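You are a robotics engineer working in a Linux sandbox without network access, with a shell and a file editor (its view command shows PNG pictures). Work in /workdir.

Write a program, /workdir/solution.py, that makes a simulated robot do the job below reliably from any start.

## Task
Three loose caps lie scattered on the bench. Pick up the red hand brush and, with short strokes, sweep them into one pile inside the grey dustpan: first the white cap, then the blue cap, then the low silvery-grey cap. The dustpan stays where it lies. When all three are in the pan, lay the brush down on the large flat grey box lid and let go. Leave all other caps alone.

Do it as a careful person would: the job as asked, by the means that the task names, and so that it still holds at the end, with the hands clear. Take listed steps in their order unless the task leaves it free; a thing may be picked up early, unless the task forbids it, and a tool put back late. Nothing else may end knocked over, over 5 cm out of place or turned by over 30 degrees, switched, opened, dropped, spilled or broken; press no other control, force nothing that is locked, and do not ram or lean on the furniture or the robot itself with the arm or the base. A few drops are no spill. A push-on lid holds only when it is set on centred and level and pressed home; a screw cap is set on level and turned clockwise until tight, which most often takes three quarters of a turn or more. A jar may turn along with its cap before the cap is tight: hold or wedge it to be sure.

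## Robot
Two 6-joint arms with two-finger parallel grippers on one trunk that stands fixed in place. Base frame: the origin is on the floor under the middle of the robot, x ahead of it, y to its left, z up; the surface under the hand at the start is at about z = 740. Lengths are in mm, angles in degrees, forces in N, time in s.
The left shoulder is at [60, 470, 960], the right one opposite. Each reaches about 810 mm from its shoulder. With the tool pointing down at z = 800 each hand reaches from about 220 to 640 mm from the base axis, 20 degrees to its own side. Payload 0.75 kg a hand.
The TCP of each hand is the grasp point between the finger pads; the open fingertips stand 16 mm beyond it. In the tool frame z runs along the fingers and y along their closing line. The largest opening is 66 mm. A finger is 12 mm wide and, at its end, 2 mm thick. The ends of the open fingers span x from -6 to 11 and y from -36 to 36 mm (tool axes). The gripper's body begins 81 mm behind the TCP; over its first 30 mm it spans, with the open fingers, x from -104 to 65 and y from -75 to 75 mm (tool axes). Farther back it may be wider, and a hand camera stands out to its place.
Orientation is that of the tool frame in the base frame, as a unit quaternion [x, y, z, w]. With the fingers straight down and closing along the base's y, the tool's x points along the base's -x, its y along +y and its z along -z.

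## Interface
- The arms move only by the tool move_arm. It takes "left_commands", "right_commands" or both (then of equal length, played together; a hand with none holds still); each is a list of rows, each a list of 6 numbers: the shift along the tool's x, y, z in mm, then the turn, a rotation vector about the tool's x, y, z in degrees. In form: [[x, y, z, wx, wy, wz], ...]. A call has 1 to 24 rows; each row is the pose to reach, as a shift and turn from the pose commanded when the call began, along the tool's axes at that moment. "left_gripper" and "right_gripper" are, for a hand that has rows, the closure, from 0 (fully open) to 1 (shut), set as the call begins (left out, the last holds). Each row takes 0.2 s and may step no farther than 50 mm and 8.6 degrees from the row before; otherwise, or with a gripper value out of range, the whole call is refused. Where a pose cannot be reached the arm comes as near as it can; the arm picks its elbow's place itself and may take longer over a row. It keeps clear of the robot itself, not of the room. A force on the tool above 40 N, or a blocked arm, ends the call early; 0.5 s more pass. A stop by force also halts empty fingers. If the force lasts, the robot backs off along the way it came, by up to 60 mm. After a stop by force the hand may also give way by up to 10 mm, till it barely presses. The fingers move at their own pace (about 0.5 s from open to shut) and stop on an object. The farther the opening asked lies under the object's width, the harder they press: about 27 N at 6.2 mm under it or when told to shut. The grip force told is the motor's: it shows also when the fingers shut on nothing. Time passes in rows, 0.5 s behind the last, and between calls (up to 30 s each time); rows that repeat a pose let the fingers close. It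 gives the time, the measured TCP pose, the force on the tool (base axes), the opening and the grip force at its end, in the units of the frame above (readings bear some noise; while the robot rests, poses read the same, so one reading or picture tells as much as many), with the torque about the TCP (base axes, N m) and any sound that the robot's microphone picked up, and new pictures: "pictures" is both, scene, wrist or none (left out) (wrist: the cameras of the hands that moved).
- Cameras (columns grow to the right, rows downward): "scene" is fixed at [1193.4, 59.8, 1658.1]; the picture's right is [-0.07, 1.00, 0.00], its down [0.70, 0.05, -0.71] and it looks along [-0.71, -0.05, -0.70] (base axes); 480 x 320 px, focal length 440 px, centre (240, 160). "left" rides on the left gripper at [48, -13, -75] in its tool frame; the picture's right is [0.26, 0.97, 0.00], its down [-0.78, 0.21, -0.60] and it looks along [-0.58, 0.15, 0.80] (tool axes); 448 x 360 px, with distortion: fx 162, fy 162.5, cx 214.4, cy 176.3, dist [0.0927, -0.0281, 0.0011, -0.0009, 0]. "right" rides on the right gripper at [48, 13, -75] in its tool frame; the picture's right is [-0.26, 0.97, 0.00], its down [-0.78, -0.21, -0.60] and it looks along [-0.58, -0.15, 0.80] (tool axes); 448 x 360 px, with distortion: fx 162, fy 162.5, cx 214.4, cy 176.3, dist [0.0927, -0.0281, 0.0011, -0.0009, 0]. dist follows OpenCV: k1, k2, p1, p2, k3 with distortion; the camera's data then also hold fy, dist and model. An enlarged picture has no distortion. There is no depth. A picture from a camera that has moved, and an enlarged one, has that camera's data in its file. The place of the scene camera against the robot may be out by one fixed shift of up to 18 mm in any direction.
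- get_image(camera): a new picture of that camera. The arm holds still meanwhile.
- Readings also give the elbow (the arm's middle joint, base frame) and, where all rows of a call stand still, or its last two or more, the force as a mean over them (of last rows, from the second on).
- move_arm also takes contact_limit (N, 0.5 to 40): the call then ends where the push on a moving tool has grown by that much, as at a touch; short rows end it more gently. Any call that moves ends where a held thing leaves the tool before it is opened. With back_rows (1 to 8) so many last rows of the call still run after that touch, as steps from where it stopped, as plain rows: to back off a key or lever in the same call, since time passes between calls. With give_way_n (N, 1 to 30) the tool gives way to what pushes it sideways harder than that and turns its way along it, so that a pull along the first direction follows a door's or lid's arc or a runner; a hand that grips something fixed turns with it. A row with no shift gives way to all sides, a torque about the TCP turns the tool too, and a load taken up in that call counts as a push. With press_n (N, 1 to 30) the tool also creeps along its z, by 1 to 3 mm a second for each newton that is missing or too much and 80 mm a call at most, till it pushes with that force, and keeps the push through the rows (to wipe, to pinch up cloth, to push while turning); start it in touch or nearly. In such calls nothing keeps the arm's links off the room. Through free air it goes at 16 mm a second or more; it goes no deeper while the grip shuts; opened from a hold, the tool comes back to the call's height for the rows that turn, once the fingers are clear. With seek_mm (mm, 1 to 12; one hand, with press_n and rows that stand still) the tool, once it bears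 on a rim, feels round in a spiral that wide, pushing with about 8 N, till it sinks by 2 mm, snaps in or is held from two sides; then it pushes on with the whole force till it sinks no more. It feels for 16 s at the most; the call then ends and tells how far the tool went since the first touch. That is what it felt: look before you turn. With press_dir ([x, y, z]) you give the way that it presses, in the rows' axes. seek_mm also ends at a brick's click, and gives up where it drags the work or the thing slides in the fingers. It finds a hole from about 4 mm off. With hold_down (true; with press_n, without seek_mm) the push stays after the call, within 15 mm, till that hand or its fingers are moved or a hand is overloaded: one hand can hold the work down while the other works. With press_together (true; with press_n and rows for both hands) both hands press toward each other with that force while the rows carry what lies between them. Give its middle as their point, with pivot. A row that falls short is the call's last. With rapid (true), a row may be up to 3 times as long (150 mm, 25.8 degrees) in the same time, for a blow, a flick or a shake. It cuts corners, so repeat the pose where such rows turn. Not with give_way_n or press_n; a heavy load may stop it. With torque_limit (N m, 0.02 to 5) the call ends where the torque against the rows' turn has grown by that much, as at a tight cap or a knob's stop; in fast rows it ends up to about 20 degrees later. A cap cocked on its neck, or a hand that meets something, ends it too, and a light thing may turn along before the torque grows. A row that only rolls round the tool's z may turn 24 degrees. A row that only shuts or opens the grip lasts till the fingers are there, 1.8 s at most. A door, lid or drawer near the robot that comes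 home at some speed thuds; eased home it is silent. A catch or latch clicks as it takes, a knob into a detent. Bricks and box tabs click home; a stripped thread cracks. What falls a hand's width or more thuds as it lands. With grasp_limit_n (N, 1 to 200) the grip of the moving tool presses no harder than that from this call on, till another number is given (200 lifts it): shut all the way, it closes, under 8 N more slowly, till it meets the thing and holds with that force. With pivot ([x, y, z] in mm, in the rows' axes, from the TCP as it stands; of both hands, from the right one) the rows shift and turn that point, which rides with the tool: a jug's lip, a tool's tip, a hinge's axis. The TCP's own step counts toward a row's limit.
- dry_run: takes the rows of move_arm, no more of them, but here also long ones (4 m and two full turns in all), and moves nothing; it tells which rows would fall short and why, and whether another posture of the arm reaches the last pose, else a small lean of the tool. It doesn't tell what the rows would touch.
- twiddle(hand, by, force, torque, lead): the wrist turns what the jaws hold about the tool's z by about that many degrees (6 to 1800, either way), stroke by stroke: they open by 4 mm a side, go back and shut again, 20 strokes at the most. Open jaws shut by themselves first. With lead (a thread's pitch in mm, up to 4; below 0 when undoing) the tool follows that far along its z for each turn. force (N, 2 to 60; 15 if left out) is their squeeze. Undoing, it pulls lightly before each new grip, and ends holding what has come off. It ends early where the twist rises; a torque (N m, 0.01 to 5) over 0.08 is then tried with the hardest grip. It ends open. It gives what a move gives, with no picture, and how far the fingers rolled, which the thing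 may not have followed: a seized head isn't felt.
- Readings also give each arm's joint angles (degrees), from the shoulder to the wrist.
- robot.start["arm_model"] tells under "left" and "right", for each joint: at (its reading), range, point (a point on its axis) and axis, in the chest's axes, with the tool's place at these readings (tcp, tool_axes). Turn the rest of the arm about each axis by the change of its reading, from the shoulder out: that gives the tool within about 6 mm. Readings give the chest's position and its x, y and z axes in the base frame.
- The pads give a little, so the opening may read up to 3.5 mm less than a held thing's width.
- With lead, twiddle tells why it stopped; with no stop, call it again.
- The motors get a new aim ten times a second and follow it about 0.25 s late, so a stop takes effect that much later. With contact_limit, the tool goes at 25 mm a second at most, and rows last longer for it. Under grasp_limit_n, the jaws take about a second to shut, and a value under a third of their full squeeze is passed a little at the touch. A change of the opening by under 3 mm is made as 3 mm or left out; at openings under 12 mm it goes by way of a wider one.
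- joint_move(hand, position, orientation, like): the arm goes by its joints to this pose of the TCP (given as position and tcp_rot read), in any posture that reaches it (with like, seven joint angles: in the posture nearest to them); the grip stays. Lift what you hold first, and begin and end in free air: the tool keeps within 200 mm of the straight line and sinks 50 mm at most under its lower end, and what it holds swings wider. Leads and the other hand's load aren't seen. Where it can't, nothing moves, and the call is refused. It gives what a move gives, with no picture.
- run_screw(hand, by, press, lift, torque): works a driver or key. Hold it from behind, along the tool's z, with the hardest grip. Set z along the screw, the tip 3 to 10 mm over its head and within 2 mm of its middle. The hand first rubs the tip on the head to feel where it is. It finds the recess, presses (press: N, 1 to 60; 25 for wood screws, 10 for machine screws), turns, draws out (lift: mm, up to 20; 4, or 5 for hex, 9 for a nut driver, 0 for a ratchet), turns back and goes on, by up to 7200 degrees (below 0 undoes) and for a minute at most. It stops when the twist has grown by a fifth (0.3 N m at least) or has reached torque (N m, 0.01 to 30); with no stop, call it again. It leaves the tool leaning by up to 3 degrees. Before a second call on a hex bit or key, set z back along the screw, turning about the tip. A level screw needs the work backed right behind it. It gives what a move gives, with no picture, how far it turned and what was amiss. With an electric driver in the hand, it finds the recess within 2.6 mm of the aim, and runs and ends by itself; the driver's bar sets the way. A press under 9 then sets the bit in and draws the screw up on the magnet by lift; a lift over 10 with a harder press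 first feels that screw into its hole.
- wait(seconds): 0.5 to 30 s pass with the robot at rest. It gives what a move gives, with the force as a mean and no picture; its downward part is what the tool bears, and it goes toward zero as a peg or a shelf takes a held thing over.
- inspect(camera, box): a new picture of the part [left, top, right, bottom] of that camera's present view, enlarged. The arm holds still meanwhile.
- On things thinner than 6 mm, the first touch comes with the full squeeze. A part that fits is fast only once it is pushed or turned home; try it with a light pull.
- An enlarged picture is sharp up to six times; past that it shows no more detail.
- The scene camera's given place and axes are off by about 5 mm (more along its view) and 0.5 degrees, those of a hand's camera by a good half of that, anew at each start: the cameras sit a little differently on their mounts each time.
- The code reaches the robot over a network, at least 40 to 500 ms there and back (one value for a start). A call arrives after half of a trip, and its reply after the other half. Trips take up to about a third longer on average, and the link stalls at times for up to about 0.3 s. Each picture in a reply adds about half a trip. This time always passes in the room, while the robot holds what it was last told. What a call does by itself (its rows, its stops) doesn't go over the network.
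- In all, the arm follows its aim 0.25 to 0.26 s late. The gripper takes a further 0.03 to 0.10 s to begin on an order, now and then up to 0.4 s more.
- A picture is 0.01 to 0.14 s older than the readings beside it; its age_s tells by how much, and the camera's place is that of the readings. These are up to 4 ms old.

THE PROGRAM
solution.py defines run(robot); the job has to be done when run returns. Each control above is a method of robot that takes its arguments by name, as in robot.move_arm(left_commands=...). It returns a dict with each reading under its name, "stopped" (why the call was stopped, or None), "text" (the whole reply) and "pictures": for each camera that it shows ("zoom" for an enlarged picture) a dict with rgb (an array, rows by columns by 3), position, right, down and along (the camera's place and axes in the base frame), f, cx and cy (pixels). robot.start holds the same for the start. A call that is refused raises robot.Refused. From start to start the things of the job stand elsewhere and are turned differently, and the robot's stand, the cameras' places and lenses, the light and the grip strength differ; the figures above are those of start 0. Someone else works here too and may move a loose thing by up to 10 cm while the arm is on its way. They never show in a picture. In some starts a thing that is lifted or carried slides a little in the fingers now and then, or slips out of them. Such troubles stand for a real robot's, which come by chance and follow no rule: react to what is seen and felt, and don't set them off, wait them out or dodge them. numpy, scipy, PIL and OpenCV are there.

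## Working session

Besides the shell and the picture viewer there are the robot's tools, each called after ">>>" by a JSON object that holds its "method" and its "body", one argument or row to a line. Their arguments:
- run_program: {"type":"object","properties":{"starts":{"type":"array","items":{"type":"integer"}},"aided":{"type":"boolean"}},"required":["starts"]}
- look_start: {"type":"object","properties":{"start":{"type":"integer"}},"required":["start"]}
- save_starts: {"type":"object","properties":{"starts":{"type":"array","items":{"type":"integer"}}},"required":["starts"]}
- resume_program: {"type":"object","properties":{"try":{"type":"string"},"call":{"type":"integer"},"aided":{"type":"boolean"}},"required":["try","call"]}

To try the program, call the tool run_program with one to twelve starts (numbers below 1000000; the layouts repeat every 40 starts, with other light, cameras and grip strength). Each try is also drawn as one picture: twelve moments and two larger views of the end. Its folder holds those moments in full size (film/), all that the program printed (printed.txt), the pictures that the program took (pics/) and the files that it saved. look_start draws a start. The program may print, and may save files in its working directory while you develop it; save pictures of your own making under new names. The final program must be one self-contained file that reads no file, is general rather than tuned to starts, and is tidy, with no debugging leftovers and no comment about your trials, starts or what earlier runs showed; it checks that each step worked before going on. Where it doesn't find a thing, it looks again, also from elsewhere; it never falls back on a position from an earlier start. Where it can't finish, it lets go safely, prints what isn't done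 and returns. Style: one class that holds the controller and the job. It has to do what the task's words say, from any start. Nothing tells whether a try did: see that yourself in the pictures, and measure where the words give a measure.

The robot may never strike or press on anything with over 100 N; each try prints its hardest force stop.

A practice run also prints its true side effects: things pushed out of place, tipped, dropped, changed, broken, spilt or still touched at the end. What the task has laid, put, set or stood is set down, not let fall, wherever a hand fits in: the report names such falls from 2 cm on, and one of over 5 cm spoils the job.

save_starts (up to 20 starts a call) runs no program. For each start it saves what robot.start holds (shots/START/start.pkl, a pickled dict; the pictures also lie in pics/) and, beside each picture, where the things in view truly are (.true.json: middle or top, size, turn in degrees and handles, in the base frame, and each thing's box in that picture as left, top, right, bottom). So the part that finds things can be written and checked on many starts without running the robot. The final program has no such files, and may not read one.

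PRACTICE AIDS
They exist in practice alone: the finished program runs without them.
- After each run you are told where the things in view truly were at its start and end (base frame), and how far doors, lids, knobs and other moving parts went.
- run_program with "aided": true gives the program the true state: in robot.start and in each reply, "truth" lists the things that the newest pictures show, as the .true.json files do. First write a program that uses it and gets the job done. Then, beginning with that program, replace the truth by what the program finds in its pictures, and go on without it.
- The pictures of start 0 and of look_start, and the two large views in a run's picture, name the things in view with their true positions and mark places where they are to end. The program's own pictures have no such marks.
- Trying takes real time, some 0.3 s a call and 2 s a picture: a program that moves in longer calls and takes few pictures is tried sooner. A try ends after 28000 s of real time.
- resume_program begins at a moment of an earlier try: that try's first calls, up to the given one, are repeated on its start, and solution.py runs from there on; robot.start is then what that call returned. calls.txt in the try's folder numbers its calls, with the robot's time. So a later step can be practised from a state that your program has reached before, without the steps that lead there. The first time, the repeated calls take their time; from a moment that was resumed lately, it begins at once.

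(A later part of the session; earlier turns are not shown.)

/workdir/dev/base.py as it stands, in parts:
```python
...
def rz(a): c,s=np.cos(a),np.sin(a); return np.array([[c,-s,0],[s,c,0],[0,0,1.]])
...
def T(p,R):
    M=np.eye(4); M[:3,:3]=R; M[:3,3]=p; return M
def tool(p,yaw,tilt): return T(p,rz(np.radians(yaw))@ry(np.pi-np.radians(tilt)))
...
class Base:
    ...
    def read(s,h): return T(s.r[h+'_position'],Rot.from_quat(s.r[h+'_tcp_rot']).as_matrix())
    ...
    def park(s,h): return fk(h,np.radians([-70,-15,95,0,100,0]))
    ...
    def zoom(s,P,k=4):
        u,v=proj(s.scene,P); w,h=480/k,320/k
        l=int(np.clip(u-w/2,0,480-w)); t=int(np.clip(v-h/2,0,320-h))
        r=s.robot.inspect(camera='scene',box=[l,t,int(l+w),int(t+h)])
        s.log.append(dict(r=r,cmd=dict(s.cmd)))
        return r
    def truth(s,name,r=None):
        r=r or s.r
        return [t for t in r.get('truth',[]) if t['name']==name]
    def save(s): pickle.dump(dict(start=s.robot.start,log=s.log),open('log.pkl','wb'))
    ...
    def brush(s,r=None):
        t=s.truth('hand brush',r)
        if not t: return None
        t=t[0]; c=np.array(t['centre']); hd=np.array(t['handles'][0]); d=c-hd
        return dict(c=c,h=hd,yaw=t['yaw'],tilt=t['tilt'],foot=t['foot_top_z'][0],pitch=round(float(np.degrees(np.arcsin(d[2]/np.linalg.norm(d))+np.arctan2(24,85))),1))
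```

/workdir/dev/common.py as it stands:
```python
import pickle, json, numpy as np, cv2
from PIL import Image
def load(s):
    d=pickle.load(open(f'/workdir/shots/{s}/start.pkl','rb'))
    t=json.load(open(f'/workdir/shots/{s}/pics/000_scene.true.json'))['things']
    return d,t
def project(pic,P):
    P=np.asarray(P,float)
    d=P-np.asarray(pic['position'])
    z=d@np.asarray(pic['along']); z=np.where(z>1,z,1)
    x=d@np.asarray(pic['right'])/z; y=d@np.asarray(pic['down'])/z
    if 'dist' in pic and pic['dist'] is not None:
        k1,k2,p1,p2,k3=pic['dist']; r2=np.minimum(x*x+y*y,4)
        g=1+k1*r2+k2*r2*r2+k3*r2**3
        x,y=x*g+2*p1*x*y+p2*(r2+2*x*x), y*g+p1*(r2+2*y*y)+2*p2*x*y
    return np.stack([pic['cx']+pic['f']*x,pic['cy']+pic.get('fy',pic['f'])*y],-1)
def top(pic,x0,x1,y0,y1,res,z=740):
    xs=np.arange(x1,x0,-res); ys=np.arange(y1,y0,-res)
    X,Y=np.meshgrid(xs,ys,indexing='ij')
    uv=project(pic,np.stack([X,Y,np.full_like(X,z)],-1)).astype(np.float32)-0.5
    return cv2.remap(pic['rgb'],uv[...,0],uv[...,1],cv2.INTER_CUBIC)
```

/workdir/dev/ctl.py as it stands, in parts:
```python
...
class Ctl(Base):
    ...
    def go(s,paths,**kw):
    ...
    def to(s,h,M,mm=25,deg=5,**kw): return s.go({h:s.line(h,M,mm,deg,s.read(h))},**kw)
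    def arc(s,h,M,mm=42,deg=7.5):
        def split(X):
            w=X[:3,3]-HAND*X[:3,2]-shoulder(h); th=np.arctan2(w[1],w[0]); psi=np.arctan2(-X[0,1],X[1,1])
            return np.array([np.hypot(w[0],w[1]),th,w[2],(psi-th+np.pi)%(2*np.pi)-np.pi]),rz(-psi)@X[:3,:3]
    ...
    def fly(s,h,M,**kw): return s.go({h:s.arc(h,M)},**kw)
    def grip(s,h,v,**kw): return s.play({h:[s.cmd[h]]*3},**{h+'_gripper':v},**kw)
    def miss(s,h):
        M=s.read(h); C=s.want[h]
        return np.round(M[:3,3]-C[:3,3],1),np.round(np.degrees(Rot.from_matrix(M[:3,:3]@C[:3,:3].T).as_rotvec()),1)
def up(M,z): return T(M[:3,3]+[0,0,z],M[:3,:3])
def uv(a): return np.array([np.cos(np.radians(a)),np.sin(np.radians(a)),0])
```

>>> {"method": "run_program", "body": {
  "starts": [34],
  "aided": true
}}

```text
start 34: the program ran to its end; ended at 94 s after 78 calls; force stops 0; side effects: none; picture: runs/009_start34/film.png
truly, at the start (base frame, mm): hand brush middle [312.0, -122.0, 779.0], turned -64.0 degrees; ribbed cap middle [560.0, 93.0, 753.0], turned -35.0 degrees; dustpan middle [526.0, 422.0, 772.0], turned -174.0 degrees; ribbed cap middle [414.0, 77.0, 753.0], turned -71.0 degrees; short-shot cap middle [251.0, 136.0, 748.0], turned 29.0 degrees; packing box lid middle [566.0, -251.0, 749.0], turned 82.0 degrees
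truly, at the end (base frame, mm): hand brush middle [252.0, 83.0, 784.0], turned -65.0 degrees; ribbed cap middle [560.0, 93.0, 753.0], turned -35.0 degrees; dustpan middle [526.0, 422.0, 772.0], turned -174.0 degrees; ribbed cap middle [414.0, 77.0, 753.0], turned -71.0 degrees; short-shot cap middle [251.0, 135.0, 750.0], turned 29.0 degrees; packing box lid middle [566.0, -251.0, 749.0], turned 82.0 degrees
truly, parts that move: right bench drawer slides from 0 (shut) to 360 (open) mm: 0 at the start, 0 to 0 on the way, 0 at the end; left bench drawer slides from 0 (shut) to 360 (open) mm: 0 at the start, 0 to 0 on the way, 0 at the end
 [526.0, 422.0, 772.0] -174.0 cap ([251.0, 135.0, 749.0], 2)
 push miss [-2. -7. 15.] tilt 171 22.9 foot 724.0 c [-14. -68.  59.] pan [526.0, 422.0, 772.0] -174.0 cap ([251.0, 135.0, 750.0], 2)
 push miss [-2. -4. 10.] tilt 171 22.9 foot 724.0 c [ -16. -161.   56.] pan [526.0, 422.0, 772.0] -174.0 cap ([251.0, 135.0, 750.0], 2)
 push miss [-4. -5.  5.] tilt 171 22.9 foot 724.0 c [ -17. -249.   55.] pan [526.0, 422.0, 772.0] -174.0 cap ([251.0, 135.0, 750.0], 2)
down miss [-0. -3. 37.] tilt 171 22.9 foot 724.0 c [-35.  61.  95.] pan [526.0, 422.0, 772.0] -174.0 cap ([251.0, 135.0, 750.0], 2)
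 push miss [-2. -2. 34.] tilt 171 22.9 foot 724.0 c [-38.  32.  93.] pan [526.0, 422.0, 772.0] -174.0 cap ([251.0, 135.0, 750.0], 2)
 push miss [-1.  2. 31.] tilt 171 22.9 foot 724.0 c [-43.   1.  92.] pan [526.0, 422.0, 772.0] -174.0 cap ([251.0, 135.0, 750.0], 2)
 push miss [-3.  2. 30.] tilt 171 22.9 foot 724.0 c [-44. -27.  90.] pan [526.0, 422.0, 772.0] -174.0 cap ([251.0, 135.0, 750.0], 2)
 push miss [-2.  2. 28.] tilt 171 22.9 foot 724.0 c [-43. -58.  90.] pan [526.0, 422.0, 772.0] -174.0 cap ([251.0, 135.0, 750.0], 2)
 push miss [-5.  1. 26.] tilt 171 22.9 foot 724.0 c [-43. -85.  88.] pan [526.0, 422.0, 772.0] -174.0 cap ([251.0, 135.0, 750.0], 2)
 push miss [-3.  0. 23.] tilt 171 22.9 foot 724.0 c [ -43. -117.   86.] pan [526.0, 422.0, 772.0] -174.0 cap ([251.0, 135.0, 750.0], 2)
down miss [-16. -11.  20.] tilt 171 22.9 foot 724.0 c [-252.  -43.  212.] pan [526.0, 422.0, 772.0] -174.0 cap ([251.0, 135.0, 750.0], 2)
 push miss [-12. -10.  15.] tilt 171 22.9 foot 724.0 c [-255.  -90.  209.] pan [526.0, 422.0, 772.0] -174.0 cap ([251.0, 135.0, 750.0], 2)
 push miss [ -9. -10.  11.] tilt 171 22.9 foot 724.0 c [-257. -133.  205.] pan [526.0, 422.0, 772.0] -174.0 cap ([251.0, 135.0, 750.0], 2)
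 push miss [-8. -8.  7.] tilt 171 22.9 foot 724.0 c [-262. -173.  202.] pan [526.0, 422.0, 772.0] -174.0 cap ([251.0, 135.0, 750.0], 2)
down miss [-15. -10.  12.] tilt 171 22.9 foot 724.0 c [-265.  -42.  195.] pan [526.0, 422.0, 772.0] -174.0 cap ([251.0, 135.0, 750.0], 2)
 push miss [-10.  -7.   8.] tilt 171 22.9 foot 724.0 c [-270.  -90.  193.] pan [526.0, 422.0, 772.0] -174.0 cap ([251.0, 135.0, 750.0], 2)
 push miss [-7. -5.  2.] tilt 171 22.9 foot 724.0 c [-272. -138.  190.] pan [526.0, 422.0, 772.0] -174.0 cap ([251.0, 135.0, 750.0], 2)
 push miss [-5. -5. -0.] tilt 171 22.9 foot 724.0 c [-273. -179.  188.] pan [526.0, 422.0, 772.0] -174.0 cap ([251.0, 135.0, 750.0], 2)
```

```bash
cd /workdir; head -8 runs/009_start34/printed.txt | cut -c1-90; cat > dev/mont.py <<'E'
import sys,glob
from PIL import Image, ImageDraw
run=sys.argv[1]; cols=int(sys.argv[2]); fs=[]
for a in sys.argv[3:]: fs+=sorted(glob.glob(f'/workdir/runs/{run}/pics/{a}*.png'))
ims=[Image.open(f).convert('RGB') for f in fs]
w=max(i.size[0] for i in ims);h=max(i.size[1] for i in ims)
M=Image.new('RGB',(w*cols,h*((len(ims)+cols-1)//cols)))
for k,i in enumerate(ims):
    ImageDraw.Draw(i).text((2,2),fs[k].split('/')[-1],fill=(255,255,0)); M.paste(i,((k%cols)*w,(k//cols)*h))
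M.save('/workdir/pics/z.png')
E
ls runs/009_start34/pics/*.png | head -30 | xargs -n1 basename | tr '\n' ' '; python3 dev/mont.py 009_start34 3 002 004 006 011 013 022
```

```text
shut miss [  1.   4. -10.] tilt 1 0.1 foot 740.0 c [43. -4. -9.] pan [526.0, 422.0, 772.0]
lift45 miss [ -2.   1. -11.] tilt 4 3.2 foot 809.0 c [45. -1. -7.] pan [526.0, 422.0, 772.
shut miss [ 2.  3. -2.] tilt 2 0.0 foot 739.0 c [14. -6. 18.] pan [526.0, 422.0, 772.0] -1
lift5 miss [-0.  1. -7.] tilt 9 -7.0 foot 798.0 c [15. -2. 16.] pan [526.0, 422.0, 772.0] 
shut miss [-2. -2.  4.] tilt 94 17.1 foot 739.0 c [32. 13. 11.] pan [526.0, 422.0, 772.0] 
lift25 miss [ 0.  3. -6.] tilt 94 15.8 foot 806.0 c [33. 14. 11.] pan [526.0, 422.0, 772.0
STOP stopped in row 7 (left hand): the arm was blocked; the commanded pose is now the meas
down miss [ 21. -10.  57.] tilt 171 22.9 foot 724.0 c [33. 13. 79.] pan [526.0, 422.0, 772
000_left.png 000_right.png 000_scene.png 004_zoom.png 005_left.png 006_left.png 007_left.png 009_zoom.png 010_left.png 011_zoom.png 016_zoom.png 017_left.png 018_left.png 019_left.png 021_zoom.png 022_left.png 023_zoom.png 028_zoom.png 029_left.png 030_left.png 031_left.png 033_zoom.png 034_left.png 035_zoom.png 036_zoom.png 037_zoom.png 040_left.png 041_zoom.png 042_left.png 043_zoom.png 
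```

View /workdir/pics/z.png

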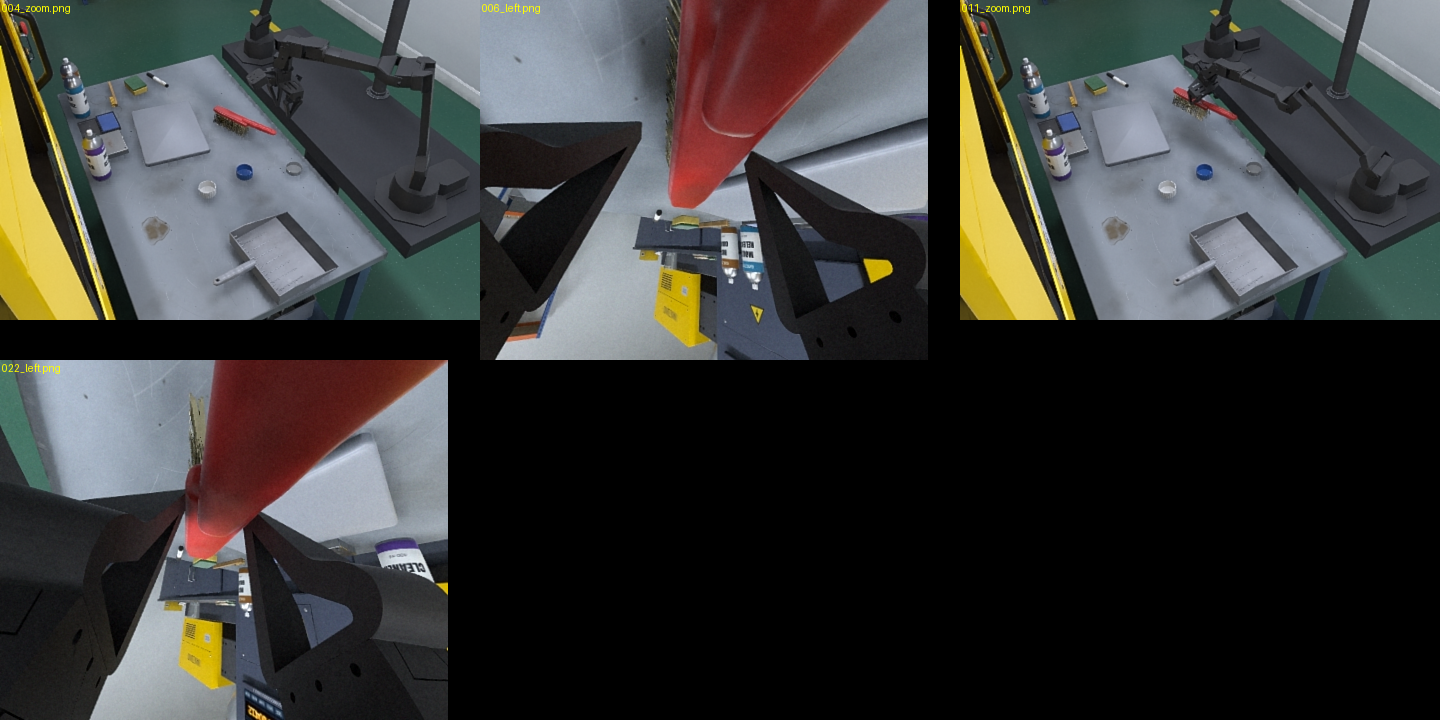

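```bash
cd /workdir; python3 dev/mont.py 009_start34 3 023 028 029 030 036 034; python3 - <<'E'
import pickle,numpy as np
L=pickle.load(open('/workdir/runs/009_start34/log.pkl','rb'))['log']
for i,e in enumerate(L[18:34]):
    r=e['r']; t=[x for x in r.get('truth',[]) if x['name']=='hand brush']
    print(i+19,r.get('left_position'),r.get('left_gripper_width'),r.get('left_wrist_force'),t and (t[0]['centre'],t[0]['yaw'],t[0]['tilt']), r['text'][:0], [k for k in r if 'sound' in k or 'hear' in k])
E
```

```text
19 None None None ([327.0, -123.0, 855.0], -66.0, 9)  []
20 [330.5, -127.9, 804.9] 35.8 [1.8, -3.7, 5.0] ([325.0, -127.0, 783.0], -68.0, 4)  []
21 [329.2, -128.4, 803.6] 65.6 [-2.3, 5.8, 4.5] ([319.0, -134.0, 758.0], -78.0, 90)  []
22 [331.7, -128.9, 907.2] 65.6 [0.3, -0.4, -8.8] ([319.0, -134.0, 758.0], -78.0, 90)  []
23 None None None ([319.0, -134.0, 758.0], -78.0, 90)  []
24 [325.1, -159.2, 882.7] 65.6 [-13.2, 27.2, -1.5] ([319.0, -134.0, 758.0], -78.0, 90)  []
25 [324.2, -157.3, 782.0] 65.7 [3.4, -4.8, 5.0] ([319.0, -134.0, 758.0], -78.0, 90)  []
26 [321.9, -160.4, 785.6] 15.6 [-2.8, 7.2, 6.9] ([330.0, -136.0, 760.0], -82.0, 94)  []
27 None None None ([330.0, -136.0, 760.0], -82.0, 94)  []
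28 [324.7, -155.9, 855.5] 15.6 [-0.8, -0.7, -10.4] ([334.0, -130.0, 830.0], -81.0, 94)  []
29 None None None ([334.0, -130.0, 830.0], -81.0, 94)  []
30 None None None ([335.0, -131.0, 832.0], -81.0, 94)  []
31 None None None ([335.0, -131.0, 832.0], -81.0, 94)  []
32 [223.7, 69.1, 902.3] 32.8 [20.5, -22.1, 6.6] ([242.0, 82.0, 885.0], -74.0, 119)  []
33 [227.1, 70.2, 865.8] 0.0 [2.1, -4.4, -8.3] ([244.0, 74.0, 803.0], -72.0, 164)  []
34 None None None ([252.0, 83.0, 784.0], -65.0, 171)  []
```

View /workdir/pics/z.png

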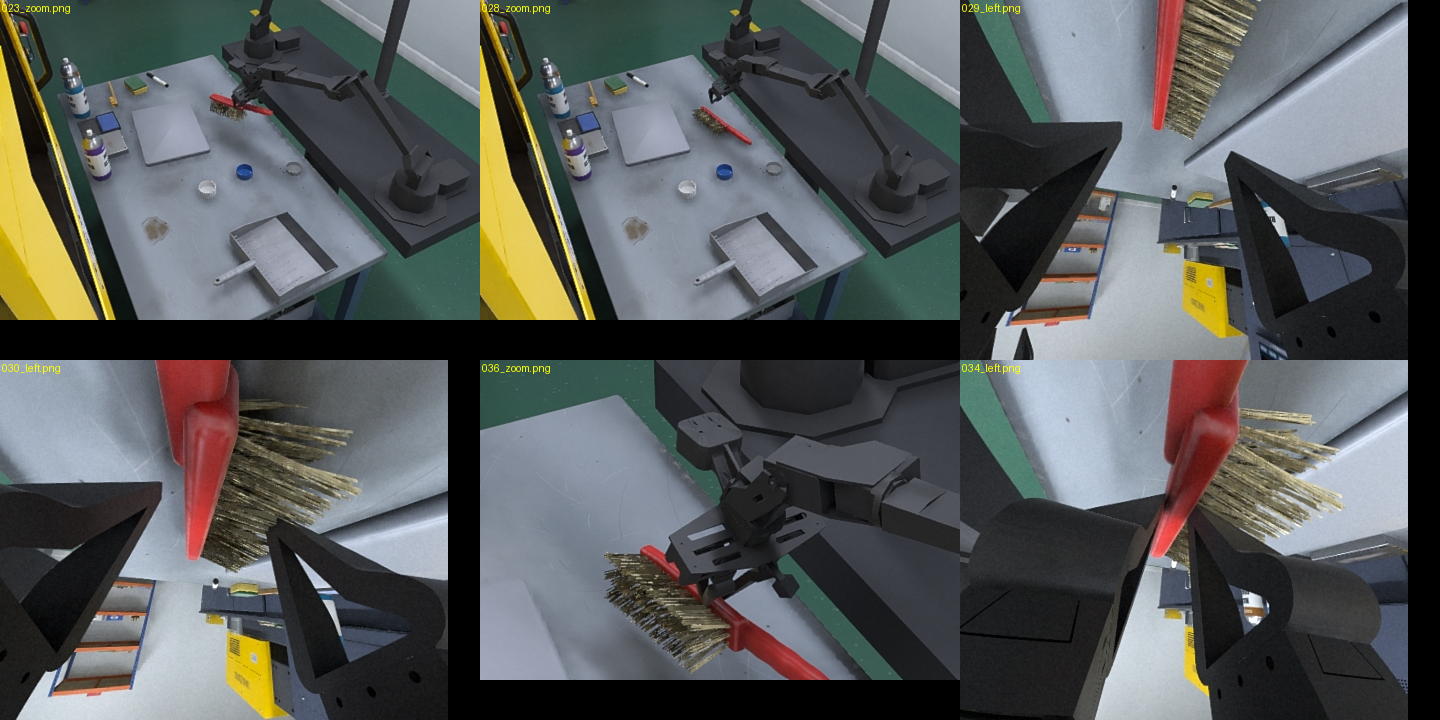

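```bash
cd /workdir; cat > solution.py <<'E'
import sys; sys.path.insert(0,'/workdir/dev')
from ctl import *
np.set_printoptions(precision=0,suppress=True,linewidth=200)
def run(robot):
    b=Ctl(robot); h='left'; B=b.brush(); TI=25
    def tr(): return b.zoom([450,100,740],1.01)
    def cap(r): return np.array(b.truth('short-shot cap',r)[0]['centre'])
    def rep(n):
        r=tr(); B=b.brush(r); M=b.read(h); I=np.linalg.inv(M); p=b.truth('dustpan',r)[0]; c=b.truth('short-shot cap',r)
        print(n,'miss',b.miss(h)[0],'tilt',B['tilt'],B['pitch'],'foot',B['foot'],'zc',B['c'][2],'pan',p['centre'][:2],p['yaw'],'cap',c and (c[0]['centre'],c[0]['tilt'],rz(-np.radians(B['yaw']))@(cap(r)-B['c']),(rz(-np.radians(p['yaw']))@(cap(r)-p['centre']))[0].round()))
        return r
    b.go({'right':b.arc('right',b.park('right'))})
    yaw=B['yaw']
    G=tool(B['c']+uv(yaw)*30+[0,0,22],yaw,TI)
    b.fly(h,up(G,100),pictures='wrist'); b.to(h,G,pictures='wrist')
    b.grip(h,1.0,pictures='wrist'); rep('shut'); print(b.r['left_gripper_force'])
    b.to(h,up(G,80),pictures='wrist'); rep('lift')
    def stroke(d,head,L,z,c=None,steps=3,back=60,along=30):
        if c is None: c=cap(tr())
        p=c-uv(d)*back-uv(head)*along; p[2]=801+z
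        G=tool(p,head,TI)
        b.fly(h,up(G,70)); b.to(h,up(G,12),15); B=b.brush(tr()); G=up(G,740+z+12-B['foot']); b.to(h,G,15,pictures='wrist'); rep('down')
        for i in range(steps):
            G=T(G[:3,3]+uv(d)*L/steps,G[:3,:3]); b.to(h,G,12,pictures='wrist'); rep(' push')
        b.to(h,T(G[:3,3]-uv(d)*15+[0,0,70],G[:3,:3]))
    stroke(0,0,50,5,steps=1,back=160,along=0)
    stroke(80,-10,120,5,steps=2)
    stroke(100,-80,60,5,steps=2,back=-100+200,along=0) if 0 else None
    stroke(180,0,40,5,steps=1,back=105,along=0)
    stroke(86,-4,170,5,steps=2)
    stroke(6,-84,210,6,steps=10)
    for z in(1,-4):
        stroke(6,-84,120,z,c=np.array([350,400,748.]))
    b.save()
E
```

```text
(no output)
```

>>> {"method": "run_program", "body": {
  "starts": [34],
  "aided": true
}}

```text
start 34: the program ran to its end; ended at 204 s after 101 calls; force stops 0; side effects: hand brush is still touched; picture: runs/010_start34/film.png
truly, at the start (base frame, mm): hand brush middle [312.0, -122.0, 779.0], turned -64.0 degrees; ribbed cap middle [560.0, 93.0, 753.0], turned -35.0 degrees; dustpan middle [526.0, 422.0, 772.0], turned -174.0 degrees; ribbed cap middle [414.0, 77.0, 753.0], turned -71.0 degrees; short-shot cap middle [251.0, 136.0, 748.0], turned 29.0 degrees; packing box lid middle [566.0, -251.0, 749.0], turned 82.0 degrees
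truly, at the end (base frame, mm): hand brush middle [398.0, 459.0, 849.0], turned -83.0 degrees; ribbed cap middle [560.0, 93.0, 753.0], turned -35.0 degrees; dustpan middle [526.0, 422.0, 772.0], turned -174.0 degrees; ribbed cap middle [413.0, 71.0, 753.0], turned -73.0 degrees; short-shot cap middle [251.0, 136.0, 748.0], turned 29.0 degrees; packing box lid middle [566.0, -251.0, 749.0], turned 82.0 degrees
truly, parts that move: right bench drawer slides from 0 (shut) to 360 (open) mm: 0 at the start, 0 to 0 on the way, 0 at the end; left bench drawer slides from 0 (shut) to 360 (open) mm: 0 at the start, 0 to 0 on the way, 0 at the end
03.0))
 push miss [  4.  41. 168.] tilt 22 -18.3 foot 770.0 zc 855.0 pan [526.0, 422.0] -174.0 cap ([251.0, 136.0, 748.0], 0, array([  81.,  -30., -107.]), np.float64(303.0))
 push miss [  7.  38. 167.] tilt 22 -17.9 foot 770.0 zc 854.0 pan [526.0, 422.0] -174.0 cap ([251.0, 136.0, 748.0], 0, array([  78.,  -54., -106.]), np.float64(303.0))
 push miss [ 11.  34. 167.] tilt 21 -16.3 foot 771.0 zc 854.0 pan [526.0, 422.0] -174.0 cap ([251.0, 136.0, 748.0], 0, array([  73.,  -80., -106.]), np.float64(303.0))
 push miss [ 15.  31. 167.] tilt 21 -16.3 foot 772.0 zc 853.0 pan [526.0, 422.0] -174.0 cap ([251.0, 136.0, 748.0], 0, array([  70., -103., -105.]), np.float64(303.0))
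 push miss [ 18.  28. 167.] tilt 21 -15.7 foot 773.0 zc 852.0 pan [526.0, 422.0] -174.0 cap ([251.0, 136.0, 748.0], 0, array([  64., -127., -104.]), np.float64(303.0))
 push miss [ 22.  25. 166.] tilt 20 -14.2 foot 774.0 zc 852.0 pan [526.0, 422.0] -174.0 cap ([251.0, 136.0, 748.0], 0, array([  60., -152., -104.]), np.float64(303.0))
 push miss [ 24.  22. 165.] tilt 20 -13.3 foot 775.0 zc 849.0 pan [526.0, 422.0] -174.0 cap ([251.0, 136.0, 748.0], 0, array([  48., -175., -101.]), np.float64(303.0))
down miss [-31.   9. 164.] tilt 15 -14.8 foot 739.0 zc 813.0 pan [526.0, 422.0] -174.0 cap ([251.0, 136.0, 748.0], 0, array([301.,  11., -65.]), np.float64(303.0))
 push miss [-20.  14. 158.] tilt 13 -12.5 foot 738.0 zc 807.0 pan [526.0, 422.0] -174.0 cap ([251.0, 136.0, 748.0], 0, array([308., -52., -59.]), np.float64(303.0))
 push miss [-10.  16. 153.] tilt 11 -9.9 foot 738.0 zc 802.0 pan [526.0, 422.0] -174.0 cap ([251.0, 136.0, 748.0], 0, array([ 307., -118.,  -54.]), np.float64(303.0))
 push miss [ -1.  15. 150.] tilt 9 -6.3 foot 742.0 zc 798.0 pan [526.0, 422.0] -174.0 cap ([251.0, 136.0, 748.0], 0, array([ 303., -172.,  -50.]), np.float64(303.0))
down miss [-43.  13. 155.] tilt 8 -6.4 foot 738.0 zc 794.0 pan [526.0, 422.0] -174.0 cap ([251.0, 136.0, 748.0], 0, array([303.,  17., -46.]), np.float64(303.0))
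 push miss [-33.  18. 147.] tilt 3 -2.7 foot 739.0 zc 786.0 pan [526.0, 422.0] -174.0 cap ([251.0, 136.0, 748.0], 0, array([308., -49., -38.]), np.float64(303.0))
 push miss [-23.  20. 141.] tilt 2 0.1 foot 739.0 zc 779.0 pan [526.0, 422.0] -174.0 cap ([251.0, 136.0, 748.0], 0, array([ 308., -112.,  -31.]), np.float64(303.0))
 push miss [ -3.  23. 147.] tilt 6 0.1 foot 744.0 zc 785.0 pan [526.0, 422.0] -174.0 cap ([251.0, 136.0, 748.0], 0, array([ 306., -176.,  -37.]), np.float64(303.0))
```

```bash
cd /workdir; cat runs/010_start34/printed.txt | sed -e "s/array//g; s/  */ /g; s/\.0\b//g" | head -22
```

```text
shut miss [ 2. 4. -8.] tilt 1 -0.1 foot 740 zc 779 pan [526, 422] -174 cap ([251, 136, 748], 0, ([-259., 57., -31.]), np.float64(303))
29.6
lift miss [-3. -0. -7.] tilt 1 0.5 foot 820 zc 860 pan [526, 422] -174 cap ([251, 136, 748], 0, ([-260., 62., -112.]), np.float64(303))
down miss [ 16. -13. 126.] tilt 7 -0 foot 830 zc 871 pan [526, 422] -174 cap ([251, 136, 748], 0, ([ 167., 39., -123.]), np.float64(303))
 push miss [ 5. -9. 119.] tilt 3 -2.8 foot 826 zc 873 pan [526, 422] -174 cap ([251, 136, 748], 0, ([ 130., 28., -125.]), np.float64(303))
down miss [ 5. 4. 133.] tilt 5 -3.3 foot 780 zc 827 pan [526, 422] -174 cap ([251, 136, 748], 0, ([ 42., 65., -79.]), np.float64(303))
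 push miss [ -2. 6. 132.] tilt 4 -4.3 foot 777 zc 826 pan [526, 422] -174 cap ([251, 136, 748], 0, ([ 56., 6., -78.]), np.float64(303))
 push miss [ -4. 7. 128.] tilt 8 -6.2 foot 767 zc 821 pan [526, 422] -174 cap ([251, 136, 748], 0, ([ 63., -54., -73.]), np.float64(303))
down miss [ -9. 1. 110.] tilt 8 -6.3 foot 738 zc 793 pan [526, 422] -174 cap ([251, 136, 748], 0, ([-75., -5., -45.]), np.float64(303))
 push miss [ -3. -3. 123.] tilt 7 -5.6 foot 753 zc 807 pan [526, 422] -174 cap ([251, 136, 748], 0, ([-41., 2., -59.]), np.float64(303))
down miss [ -0. 3. 138.] tilt 5 -4 foot 778 zc 826 pan [526, 422] -174 cap ([251, 136, 748], 0, ([ 42., 68., -78.]), np.float64(303))
 push miss [ -8. 7. 137.] tilt 7 -6.9 foot 771 zc 825 pan [526, 422] -174 cap ([251, 136, 748], 0, ([ 62., -19., -77.]), np.float64(303))
 push miss [-13. 16. 133.] tilt 10 -9.1 foot 760 zc 821 pan [526, 422] -174 cap ([251, 136, 748], 0, ([ 74., -114., -73.]), np.float64(303))
down miss [ -2. 50. 168.] tilt 19 -16.8 foot 778 zc 859 pan [526, 422] -174 cap ([251, 136, 748], 0, ([ 95., 58., -111.]), np.float64(303))
 push miss [ -1. 48. 168.] tilt 20 -18.3 foot 774 zc 859 pan [526, 422] -174 cap ([251, 136, 748], 0, ([ 93., 38., -111.]), np.float64(303))
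 push miss [ -1. 46. 168.] tilt 21 -18.8 foot 772 zc 857 pan [526, 422] -174 cap ([251, 136, 748], 0, ([ 90., 17., -109.]), np.float64(303))
 push miss [ 1. 44. 168.] tilt 21 -18.5 foot 772 zc 856 pan [526, 422] -174 cap ([251, 136, 748], 0, ([ 88., -5., -108.]), np.float64(303))
 push miss [ 4. 41. 168.] tilt 22 -18.3 foot 770 zc 855 pan [526, 422] -174 cap ([251, 136, 748], 0, ([ 81., -30., -107.]), np.float64(303))
 push miss [ 7. 38. 167.] tilt 22 -17.9 foot 770 zc 854 pan [526, 422] -174 cap ([251, 136, 748], 0, ([ 78., -54., -106.]), np.float64(303))
 push miss [ 11. 34. 167.] tilt 21 -16.3 foot 771 zc 854 pan [526, 422] -174 cap ([251, 136, 748], 0, ([ 73., -80., -106.]), np.float64(303))
 push miss [ 15. 31. 167.] tilt 21 -16.3 foot 772 zc 853 pan [526, 422] -174 cap ([251, 136, 748], 0, ([ 70., -103., -105.]), np.float64(303))
 push miss [ 18. 28. 167.] tilt 21 -15.7 foot 773 zc 852 pan [526, 422] -174 cap ([251, 136, 748], 0, ([ 64., -127., -104.]), np.float64(303))
```

```bash
cd /workdir/dev; cat > plat.py <<'E'
from common import *
import sys
X0,X1,W,Z0,Z1=map(float,sys.argv[1:6])
tiles=[]
for s in (0,2,34,7,22,14):
    d,t=load(s); p=d['pictures']['scene']; im=cv2.resize(p['rgb'],None,fx=1.3,fy=1.3,interpolation=cv2.INTER_CUBIC)
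    im=np.clip(im*1.5,0,255).astype(np.uint8)
    for x in(X0,X1):
        for y in(-W,W):
            for z in(Z0,Z1):
                u=project(p,[x,y,z])*1.3; cv2.circle(im,(int(u[0]),int(u[1])),2,(255,0,255) if z==Z1 else (0,255,255),-1)
    tiles.append(im)
Image.fromarray(np.vstack([np.hstack(tiles[:3]),np.hstack(tiles[3:])])).save('/workdir/pics/z.png')
E
python3 - <<'E'
from common import *
from scipy.optimize import least_squares
def tri(obs):
    r=least_squares(lambda P:np.concatenate([project(load(s)[0]['pictures']['scene'],P)-u for s,u in obs]),[100,0,850]); return r.x.round(),r.fun.round(1)
print(tri([(0,(52,104)),(2,(1083-960,237)),(7,(1530-1440,520-320))]))
print(tri([(0,(55,119)),(2,(1083-960,247)),(7,(1528-1440,532-320))]))
print(tri([(0,(449,122)),(34,(403,565-320)),(22,(1408-960,270))]))
print(tri([(0,(447,136)),(34,(403,578-320)),(22,(1408-960,283))]))
E
```

```text
(array([ 209., -512.,  926.]), array([  9.1, -13.7,  15.8,  29.2,   3.3, -26.5]))
(array([ 204., -520.,  880.]), array([  8.3, -16.9,  16.1,  32.5,   7.9, -28.8]))
(array([188., 594., 847.]), array([ 0.7,  1.6,  5.1,  0.9, -2.8, -2.1]))
(array([179., 605., 799.]), array([-0.1, -1.5,  5.5, -0.2, -4.7,  0.5]))
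```

```bash
cd /workdir/dev; python3 plat.py -220 180 600 800 850
```

```text
(no output)
```

View /workdir/pics/z.png

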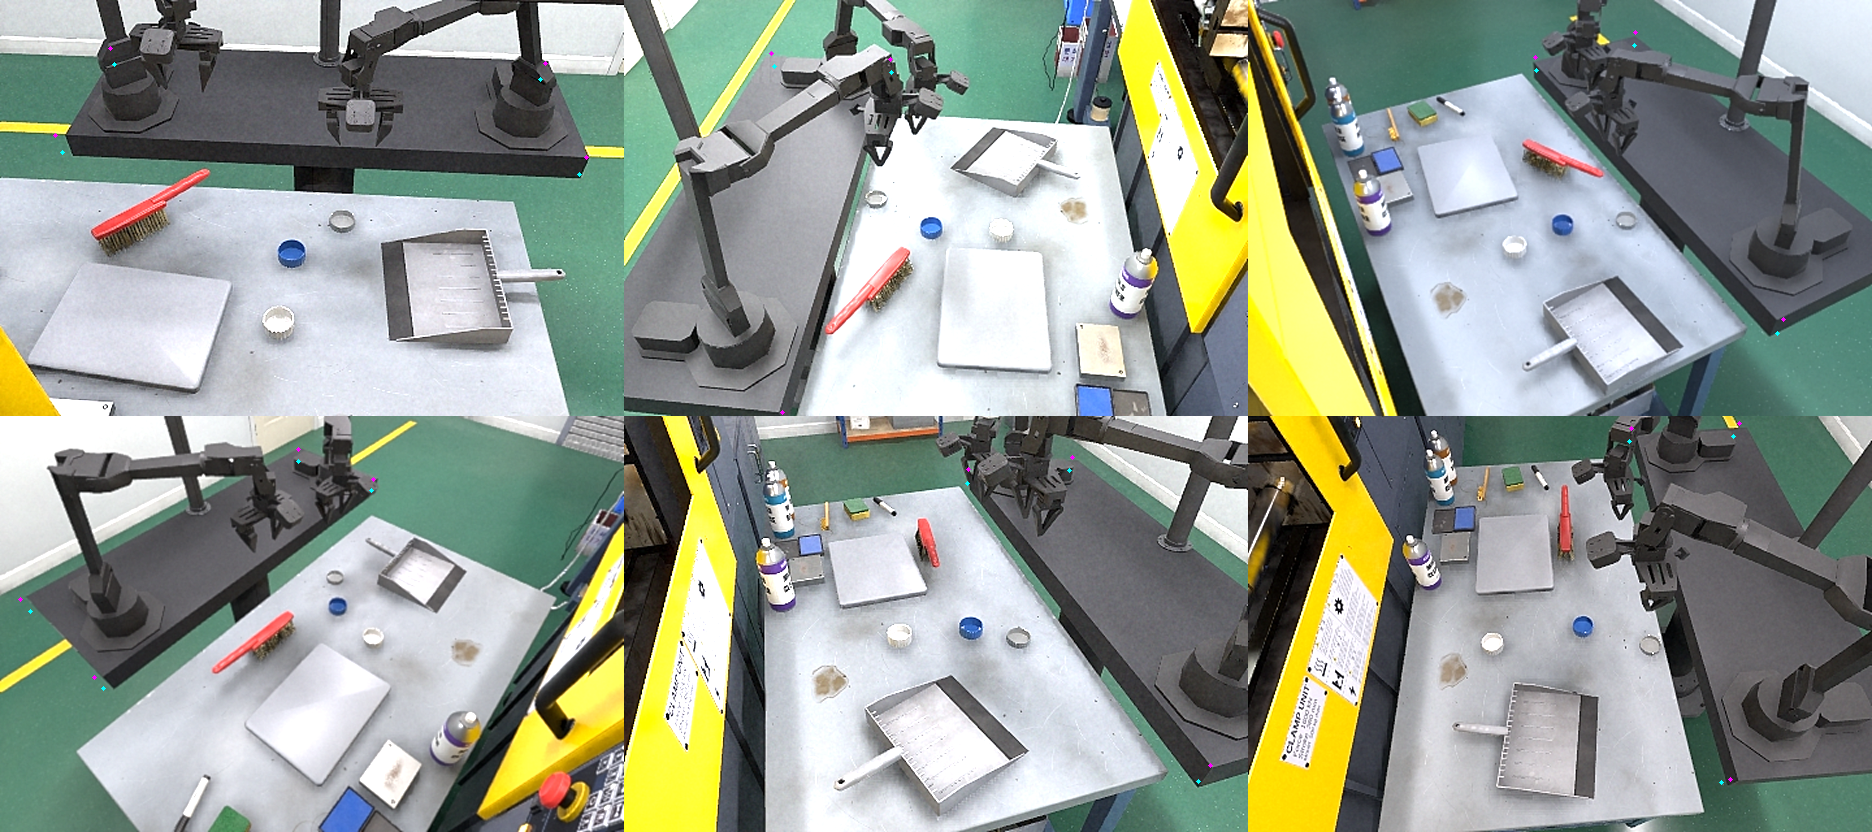

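```bash
cd /workdir; cat > dev/exp.py <<'E'
from ctl import *
np.set_printoptions(precision=0,suppress=True,linewidth=200)
class Exp(Ctl):
    h='left'; capi=1
    def tr(s): return s.zoom([450,100,740],1.01)
    def cap(s,r):
        c=s.truth('ribbed cap',r)+s.truth('short-shot cap',r)
        if not hasattr(s,'last'): s.last=np.array(c[s.capi]['centre'])
        t=min(c,key=lambda t:np.linalg.norm(t['centre']-s.last)); s.last=np.array(t['centre']); return t
    def rep(s,n):
        r=s.tr(); B=s.brush(r); p=s.truth('dustpan',r)[0]; c=s.cap(r); cc=np.array(c['centre'])
        if B: print(n,'miss',s.miss(s.h)[0],'tilt',B['tilt'],B['pitch'],'foot',int(B['foot']),'zc',int(B['c'][2]),'pan',np.array(p['centre']),int(p['yaw']),'cap',cc,c['tilt'],'rel',(rz(-np.radians(B['yaw']))@(cc-B['c']))[:2],'lip',int(171.5-(rz(-np.radians(p['yaw']))@(cc-p['centre']))[0]))
        return r
    def take(s,off,TI,dz=22):
        h=s.h; B=s.brush(); yaw=B['yaw']; s.TI=TI
        s.go({'right':s.arc('right',s.park('right'))})
        G=tool(B['c']+uv(yaw)*off+[0,0,dz],yaw,TI)
        s.fly(h,up(G,100),pictures='wrist'); s.to(h,G); s.to(h,G,pictures='wrist')
        s.grip(h,1.0,pictures='wrist'); s.rep('shut')
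        s.to(h,up(G,80),pictures='wrist'); s.rep('lift')
    def stroke(s,d,head,L,z,c=None,steps=3,back=60,along=30):
        h=s.h
        if c is None: c=np.array(s.cap(s.tr())['centre'])
        p=c-uv(d)*back-uv(head)*along; p[2]=801+z
        G=tool(p,head,s.TI)
        s.fly(h,up(G,70)); s.to(h,up(G,12),15); B=s.brush(s.tr()); G=up(G,np.clip(740+z+12-B['foot'],-15,15)); s.to(h,G,15,pictures='wrist'); s.rep('down')
        for i in range(steps):
            G=T(G[:3,3]+uv(d)*L/steps,G[:3,:3]); s.to(h,G,12,pictures='wrist'); s.rep(' push')
        s.to(h,T(G[:3,3]-uv(d)*15+[0,0,70],G[:3,:3]))
E
cat > solution.py <<'E'
import sys; sys.path.insert(0,'/workdir/dev')
from exp import *
def run(robot):
    b=Exp(robot); b.take(30,15)
    b.stroke(-60,-60,50,5,steps=2,back=160,along=0)
    b.stroke(120,-60,60,5,steps=2,back=105,along=0)
    b.stroke(135,45,150,5,steps=2)
    b.stroke(90,180,200,5,steps=2,along=60)
    b.stroke(6,-84,210,6,steps=10)
    for z in(1,-4):
        b.stroke(6,-84,120,z,c=np.array([350,400,748.]))
    b.save()
E
```

```text
(no output)
```

>>> {"method": "run_program", "body": {
  "starts": [34],
  "aided": true
}}

```text
start 34: the program crashed; ended at 6 s after 2 calls; force stops 0; side effects: none; picture: runs/011_start34/film.png
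truly, at the start (base frame, mm): hand brush middle [312.0, -122.0, 779.0], turned -64.0 degrees; ribbed cap middle [560.0, 93.0, 753.0], turned -35.0 degrees; dustpan middle [526.0, 422.0, 772.0], turned -174.0 degrees; ribbed cap middle [414.0, 77.0, 753.0], turned -71.0 degrees; short-shot cap middle [251.0, 136.0, 748.0], turned 29.0 degrees; packing box lid middle [566.0, -251.0, 749.0], turned 82.0 degrees
truly, at the end (base frame, mm): hand brush middle [312.0, -122.0, 779.0], turned -64.0 degrees; ribbed cap middle [560.0, 93.0, 753.0], turned -35.0 degrees; dustpan middle [526.0, 422.0, 772.0], turned -174.0 degrees; ribbed cap middle [414.0, 77.0, 753.0], turned -71.0 degrees; short-shot cap middle [251.0, 136.0, 748.0], turned 29.0 degrees; packing box lid middle [566.0, -251.0, 749.0], turned 82.0 degrees
Traceback (most recent call last):
  File "solution.py", line 4, in run
    b=Exp(robot); b.take(30,15)
                  ~~~~~~^^^^^^^
  File "/workdir/dev/exp.py", line 18, in take
    s.fly(h,up(G,100),pictures='wrist'); s.to(h,G); s.to(h,G,pictures='wrist')
    ~~~~~^^^^^^^^^^^^^^^^^^^^^^^^^^^^^^
  File "/workdir/dev/ctl.py", line 42, in fly
    def fly(s,h,M,**kw): return s.go({h:s.arc(h,M)},**kw)
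                                ~~~~^^^^^^^^^^^^^^^^^^^^^
  File "/workdir/dev/ctl.py", line 17, in go
    n=ik(h,M); G=grav(h,n); st=np.clip(st+(n-q)/np.radians(0.08),-1,1)
                 ~~~~^^^^^
  File "/workdir/dev/hyst2.py", line 6, in grav
    m=-SIDE[h]; A=rz(m*q[0]); F=A@ry(q[1]+q[2]); G=F@rz(m*q[3]); R=G@ry(q[4])@rz(m*q[5])
                       ~^^^
TypeError: 'NoneType' object is not subscriptable
```

```bash
cd /workdir; cat runs/011_start34/printed.txt | sed -e "s/array//g; s/  */ /g; s/\.0\b//g; s/\.\([] ]\)/\1/g" | head -18
```

```text
Traceback (most recent call last):
 File "solution.py", line 4, in run
 b=Exp(robot); b.take(30,15)
 ~~~~~~^^^^^^^
 File "/workdir/dev/exp.py", line 18, in take
 s.fly(h,up(G,100),pictures='wrist'); s.to(h,G); s.to(h,G,pictures='wrist')
 ~~~~~^^^^^^^^^^^^^^^^^^^^^^^^^^^^^^
 File "/workdir/dev/ctl.py", line 42, in fly
 def fly(s,h,M,**kw): return s.go({h:s.arc(h,M)},**kw)
 ~~~~^^^^^^^^^^^^^^^^^^^^^
 File "/workdir/dev/ctl.py", line 17, in go
 n=ik(h,M); G=grav(h,n); st=np.clip(st+(n-q)/np.radians(0.08),-1,1)
 ~~~~^^^^^
 File "/workdir/dev/hyst2.py", line 6, in grav
```

```bash
cd /workdir; sed -i 's/b.take(30,15)/b.take(30,25)/' solution.py
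```

```text
(no output)
```

>>> {"method": "run_program", "body": {
  "starts": [34],
  "aided": true
}}

```text
start 34: the program crashed; ended at 37 s after 32 calls; force stops 0; side effects: hand brush is still touched; picture: runs/012_start34/film.png
truly, at the start (base frame, mm): hand brush middle [312.0, -122.0, 779.0], turned -64.0 degrees; ribbed cap middle [560.0, 93.0, 753.0], turned -35.0 degrees; dustpan middle [526.0, 422.0, 772.0], turned -174.0 degrees; ribbed cap middle [414.0, 77.0, 753.0], turned -71.0 degrees; short-shot cap middle [251.0, 136.0, 748.0], turned 29.0 degrees; packing box lid middle [566.0, -251.0, 749.0], turned 82.0 degrees
truly, at the end (base frame, mm): hand brush middle [444.0, 31.0, 829.0], turned -64.0 degrees; ribbed cap middle [560.0, 93.0, 753.0], turned -35.0 degrees; dustpan middle [526.0, 422.0, 772.0], turned -174.0 degrees; ribbed cap middle [419.0, 73.0, 753.0], turned -72.0 degrees; short-shot cap middle [251.0, 136.0, 748.0], turned 29.0 degrees; packing box lid middle [568.0, -258.0, 749.0], turned 82.0 degrees; mould cleaner spray can middle [850.0, -145.0, 829.0], turned 175.0 degrees; spare wear plate middle [780.0, -270.0, 751.0], turned -90.0 degrees
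truly, parts that move: right bench drawer slides from 0 (shut) to 360 (open) mm: 0 at the start, 0 to 0 on the way, 0 at the end; mould cleaner spray button slides from 0 (shut) to 3 (open) mm: -0 at the start, -0 to -0 on the way, -0 at the end
shut miss [0. 1. 0.] tilt 1 -0.1 foot 741 zc 781 pan [526. 422. 772.] -174 cap [414.  77. 753.] 0 rel [-134.  181.] lip 24
lift miss [-0.  1. -8.] tilt 1 -1.4 foot 813 zc 854 pan [526. 422. 772.] -174 cap [414.  77. 753.] 0 rel [-134.  180.] lip 24
down miss [-2.  2. -2.] tilt 2 -2.0 foot 744 zc 788 pan [526. 422. 772.] -174 cap [414.  77. 753.] 0 rel [192.  16.] lip 24
 push miss [-0. -0.  1.] tilt 1 -1.4 foot 749 zc 791 pan [526. 422. 772.] -174 cap [414.  77. 753.] 0 rel [164.  14.] lip 24
 push miss [0. 0. 0.] tilt 1 -1.4 foot 749 zc 790 pan [526. 422. 772.] -174 cap [427.  56. 753.] 0 rel [164.  14.] lip 34
down miss [ 3. -0.  8.] tilt 12 11.2 foot 714 zc 781 pan [526. 422. 772.] -174 cap [427.  56. 753.] 0 rel [-82.  -9.] lip 34
 push miss [ 2. -4.  8.] tilt 12 11.2 foot 714 zc 781 pan [526. 422. 772.] -174 cap [427.  56. 753.] 0 rel [-55.  -4.] lip 34
 push miss [-1. -4.  6.] tilt 12 11.2 foot 714 zc 780 pan [526. 422. 772.] -174 cap [420.  73. 753.] 0 rel [-41.   2.] lip 29
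Traceback (most recent call last):
  File "solution.py", line 7, in run
    b.stroke(135,45,150,5,steps=2)
    ~~~~~~~~^^^^^^^^^^^^^^^^^^^^^^
  File "/workdir/dev/exp.py", line 26, in stroke
    s.fly(h,up(G,70)); s.to(h,up(G,12),15); B=s.brush(s.tr()); G=up(G,np.clip(740+z+12-B['foot'],-15,15)); s.to(h,G,15,pictures='wrist'); s.rep('down')
    ~~~~~^^^^^^^^^^^^
  File "/workdir/dev/ctl.py", line 42, in fly
    def fly(s,h,M,**kw): return s.go({h:s.arc(h,M)},**kw)
                                ~~~~^^^^^^^^^^^^^^^^^^^^^
  File "/workdir/dev/ctl.py", line 17, in go
    n=ik(h,M); G=grav(h,n); st=np.clip(st+(n-q)/np.radians(0.08),-1,1)
                 ~~~~^^^^^
  File "/workdir/dev/hyst2.py", line 6, in grav
    m=-SIDE[h]; A=rz(m*q[0]); F=A@ry(q[1]+q[2]); G=F@rz(m*q[3]); R=G@ry(q[4])@rz(m*q[5])
                       ~^^^
TypeError: 'NoneType' object is not subscriptable
```

```bash
cd /workdir; cat runs/012_start34/printed.txt | sed -e "s/array//g; s/  */ /g; s/\.0\b//g; s/\.\([] ]\)/\1/g" | head -20
```

```text
shut miss [0 1 0] tilt 1 -0.1 foot 741 zc 781 pan [526 422 772] -174 cap [414 77 753] 0 rel [-134 181] lip 24
lift miss [-0 1 -8] tilt 1 -1.4 foot 813 zc 854 pan [526 422 772] -174 cap [414 77 753] 0 rel [-134 180] lip 24
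down miss [-2 2 -2] tilt 2 -2 foot 744 zc 788 pan [526 422 772] -174 cap [414 77 753] 0 rel [192 16] lip 24
 push miss [-0 -0 1] tilt 1 -1.4 foot 749 zc 791 pan [526 422 772] -174 cap [414 77 753] 0 rel [164 14] lip 24
 push miss [0 0 0] tilt 1 -1.4 foot 749 zc 790 pan [526 422 772] -174 cap [427 56 753] 0 rel [164 14] lip 34
down miss [ 3 -0 8] tilt 12 11.2 foot 714 zc 781 pan [526 422 772] -174 cap [427 56 753] 0 rel [-82 -9] lip 34
 push miss [ 2 -4 8] tilt 12 11.2 foot 714 zc 781 pan [526 422 772] -174 cap [427 56 753] 0 rel [-55 -4] lip 34
 push miss [-1 -4 6] tilt 12 11.2 foot 714 zc 780 pan [526 422 772] -174 cap [420 73 753] 0 rel [-41 2] lip 29
Traceback (most recent call last):
 File "solution.py", line 7, in run
 b.stroke(135,45,150,5,steps=2)
 ~~~~~~~~^^^^^^^^^^^^^^^^^^^^^^
 File "/workdir/dev/exp.py", line 26, in stroke
 s.fly(h,up(G,70)); s.to(h,up(G,12),15); B=s.brush(s.tr()); G=up(G,np.clip(740+z+12-B['foot'],-15,15)); s.to(h,G,15,pictures='wrist'); s.rep('down')
 ~~~~~^^^^^^^^^^^^
 File "/workdir/dev/ctl.py", line 42, in fly
```

```bash
cd /workdir; sed -i "s/(rz(-np.radians(p\['yaw'\]))@(cc-p\['centre'\]))\[0\]))/(rz(-np.radians(p['yaw']))@(cc-p['centre']))[0]))/" dev/exp.py; cat > solution.py <<'E'
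import sys; sys.path.insert(0,'/workdir/dev')
from exp import *
def run(robot):
    b=Exp(robot); b.capi=2; b.take(30,25)
    b.stroke(77,167,290,5,steps=3,along=85)
    b.stroke(6,-84,210,6,steps=10,back=55)
    for z in(1,-4):
        b.stroke(6,-84,120,z,c=np.array([350,400,748.]))
    b.save()
E
```

```text
(no output)
```

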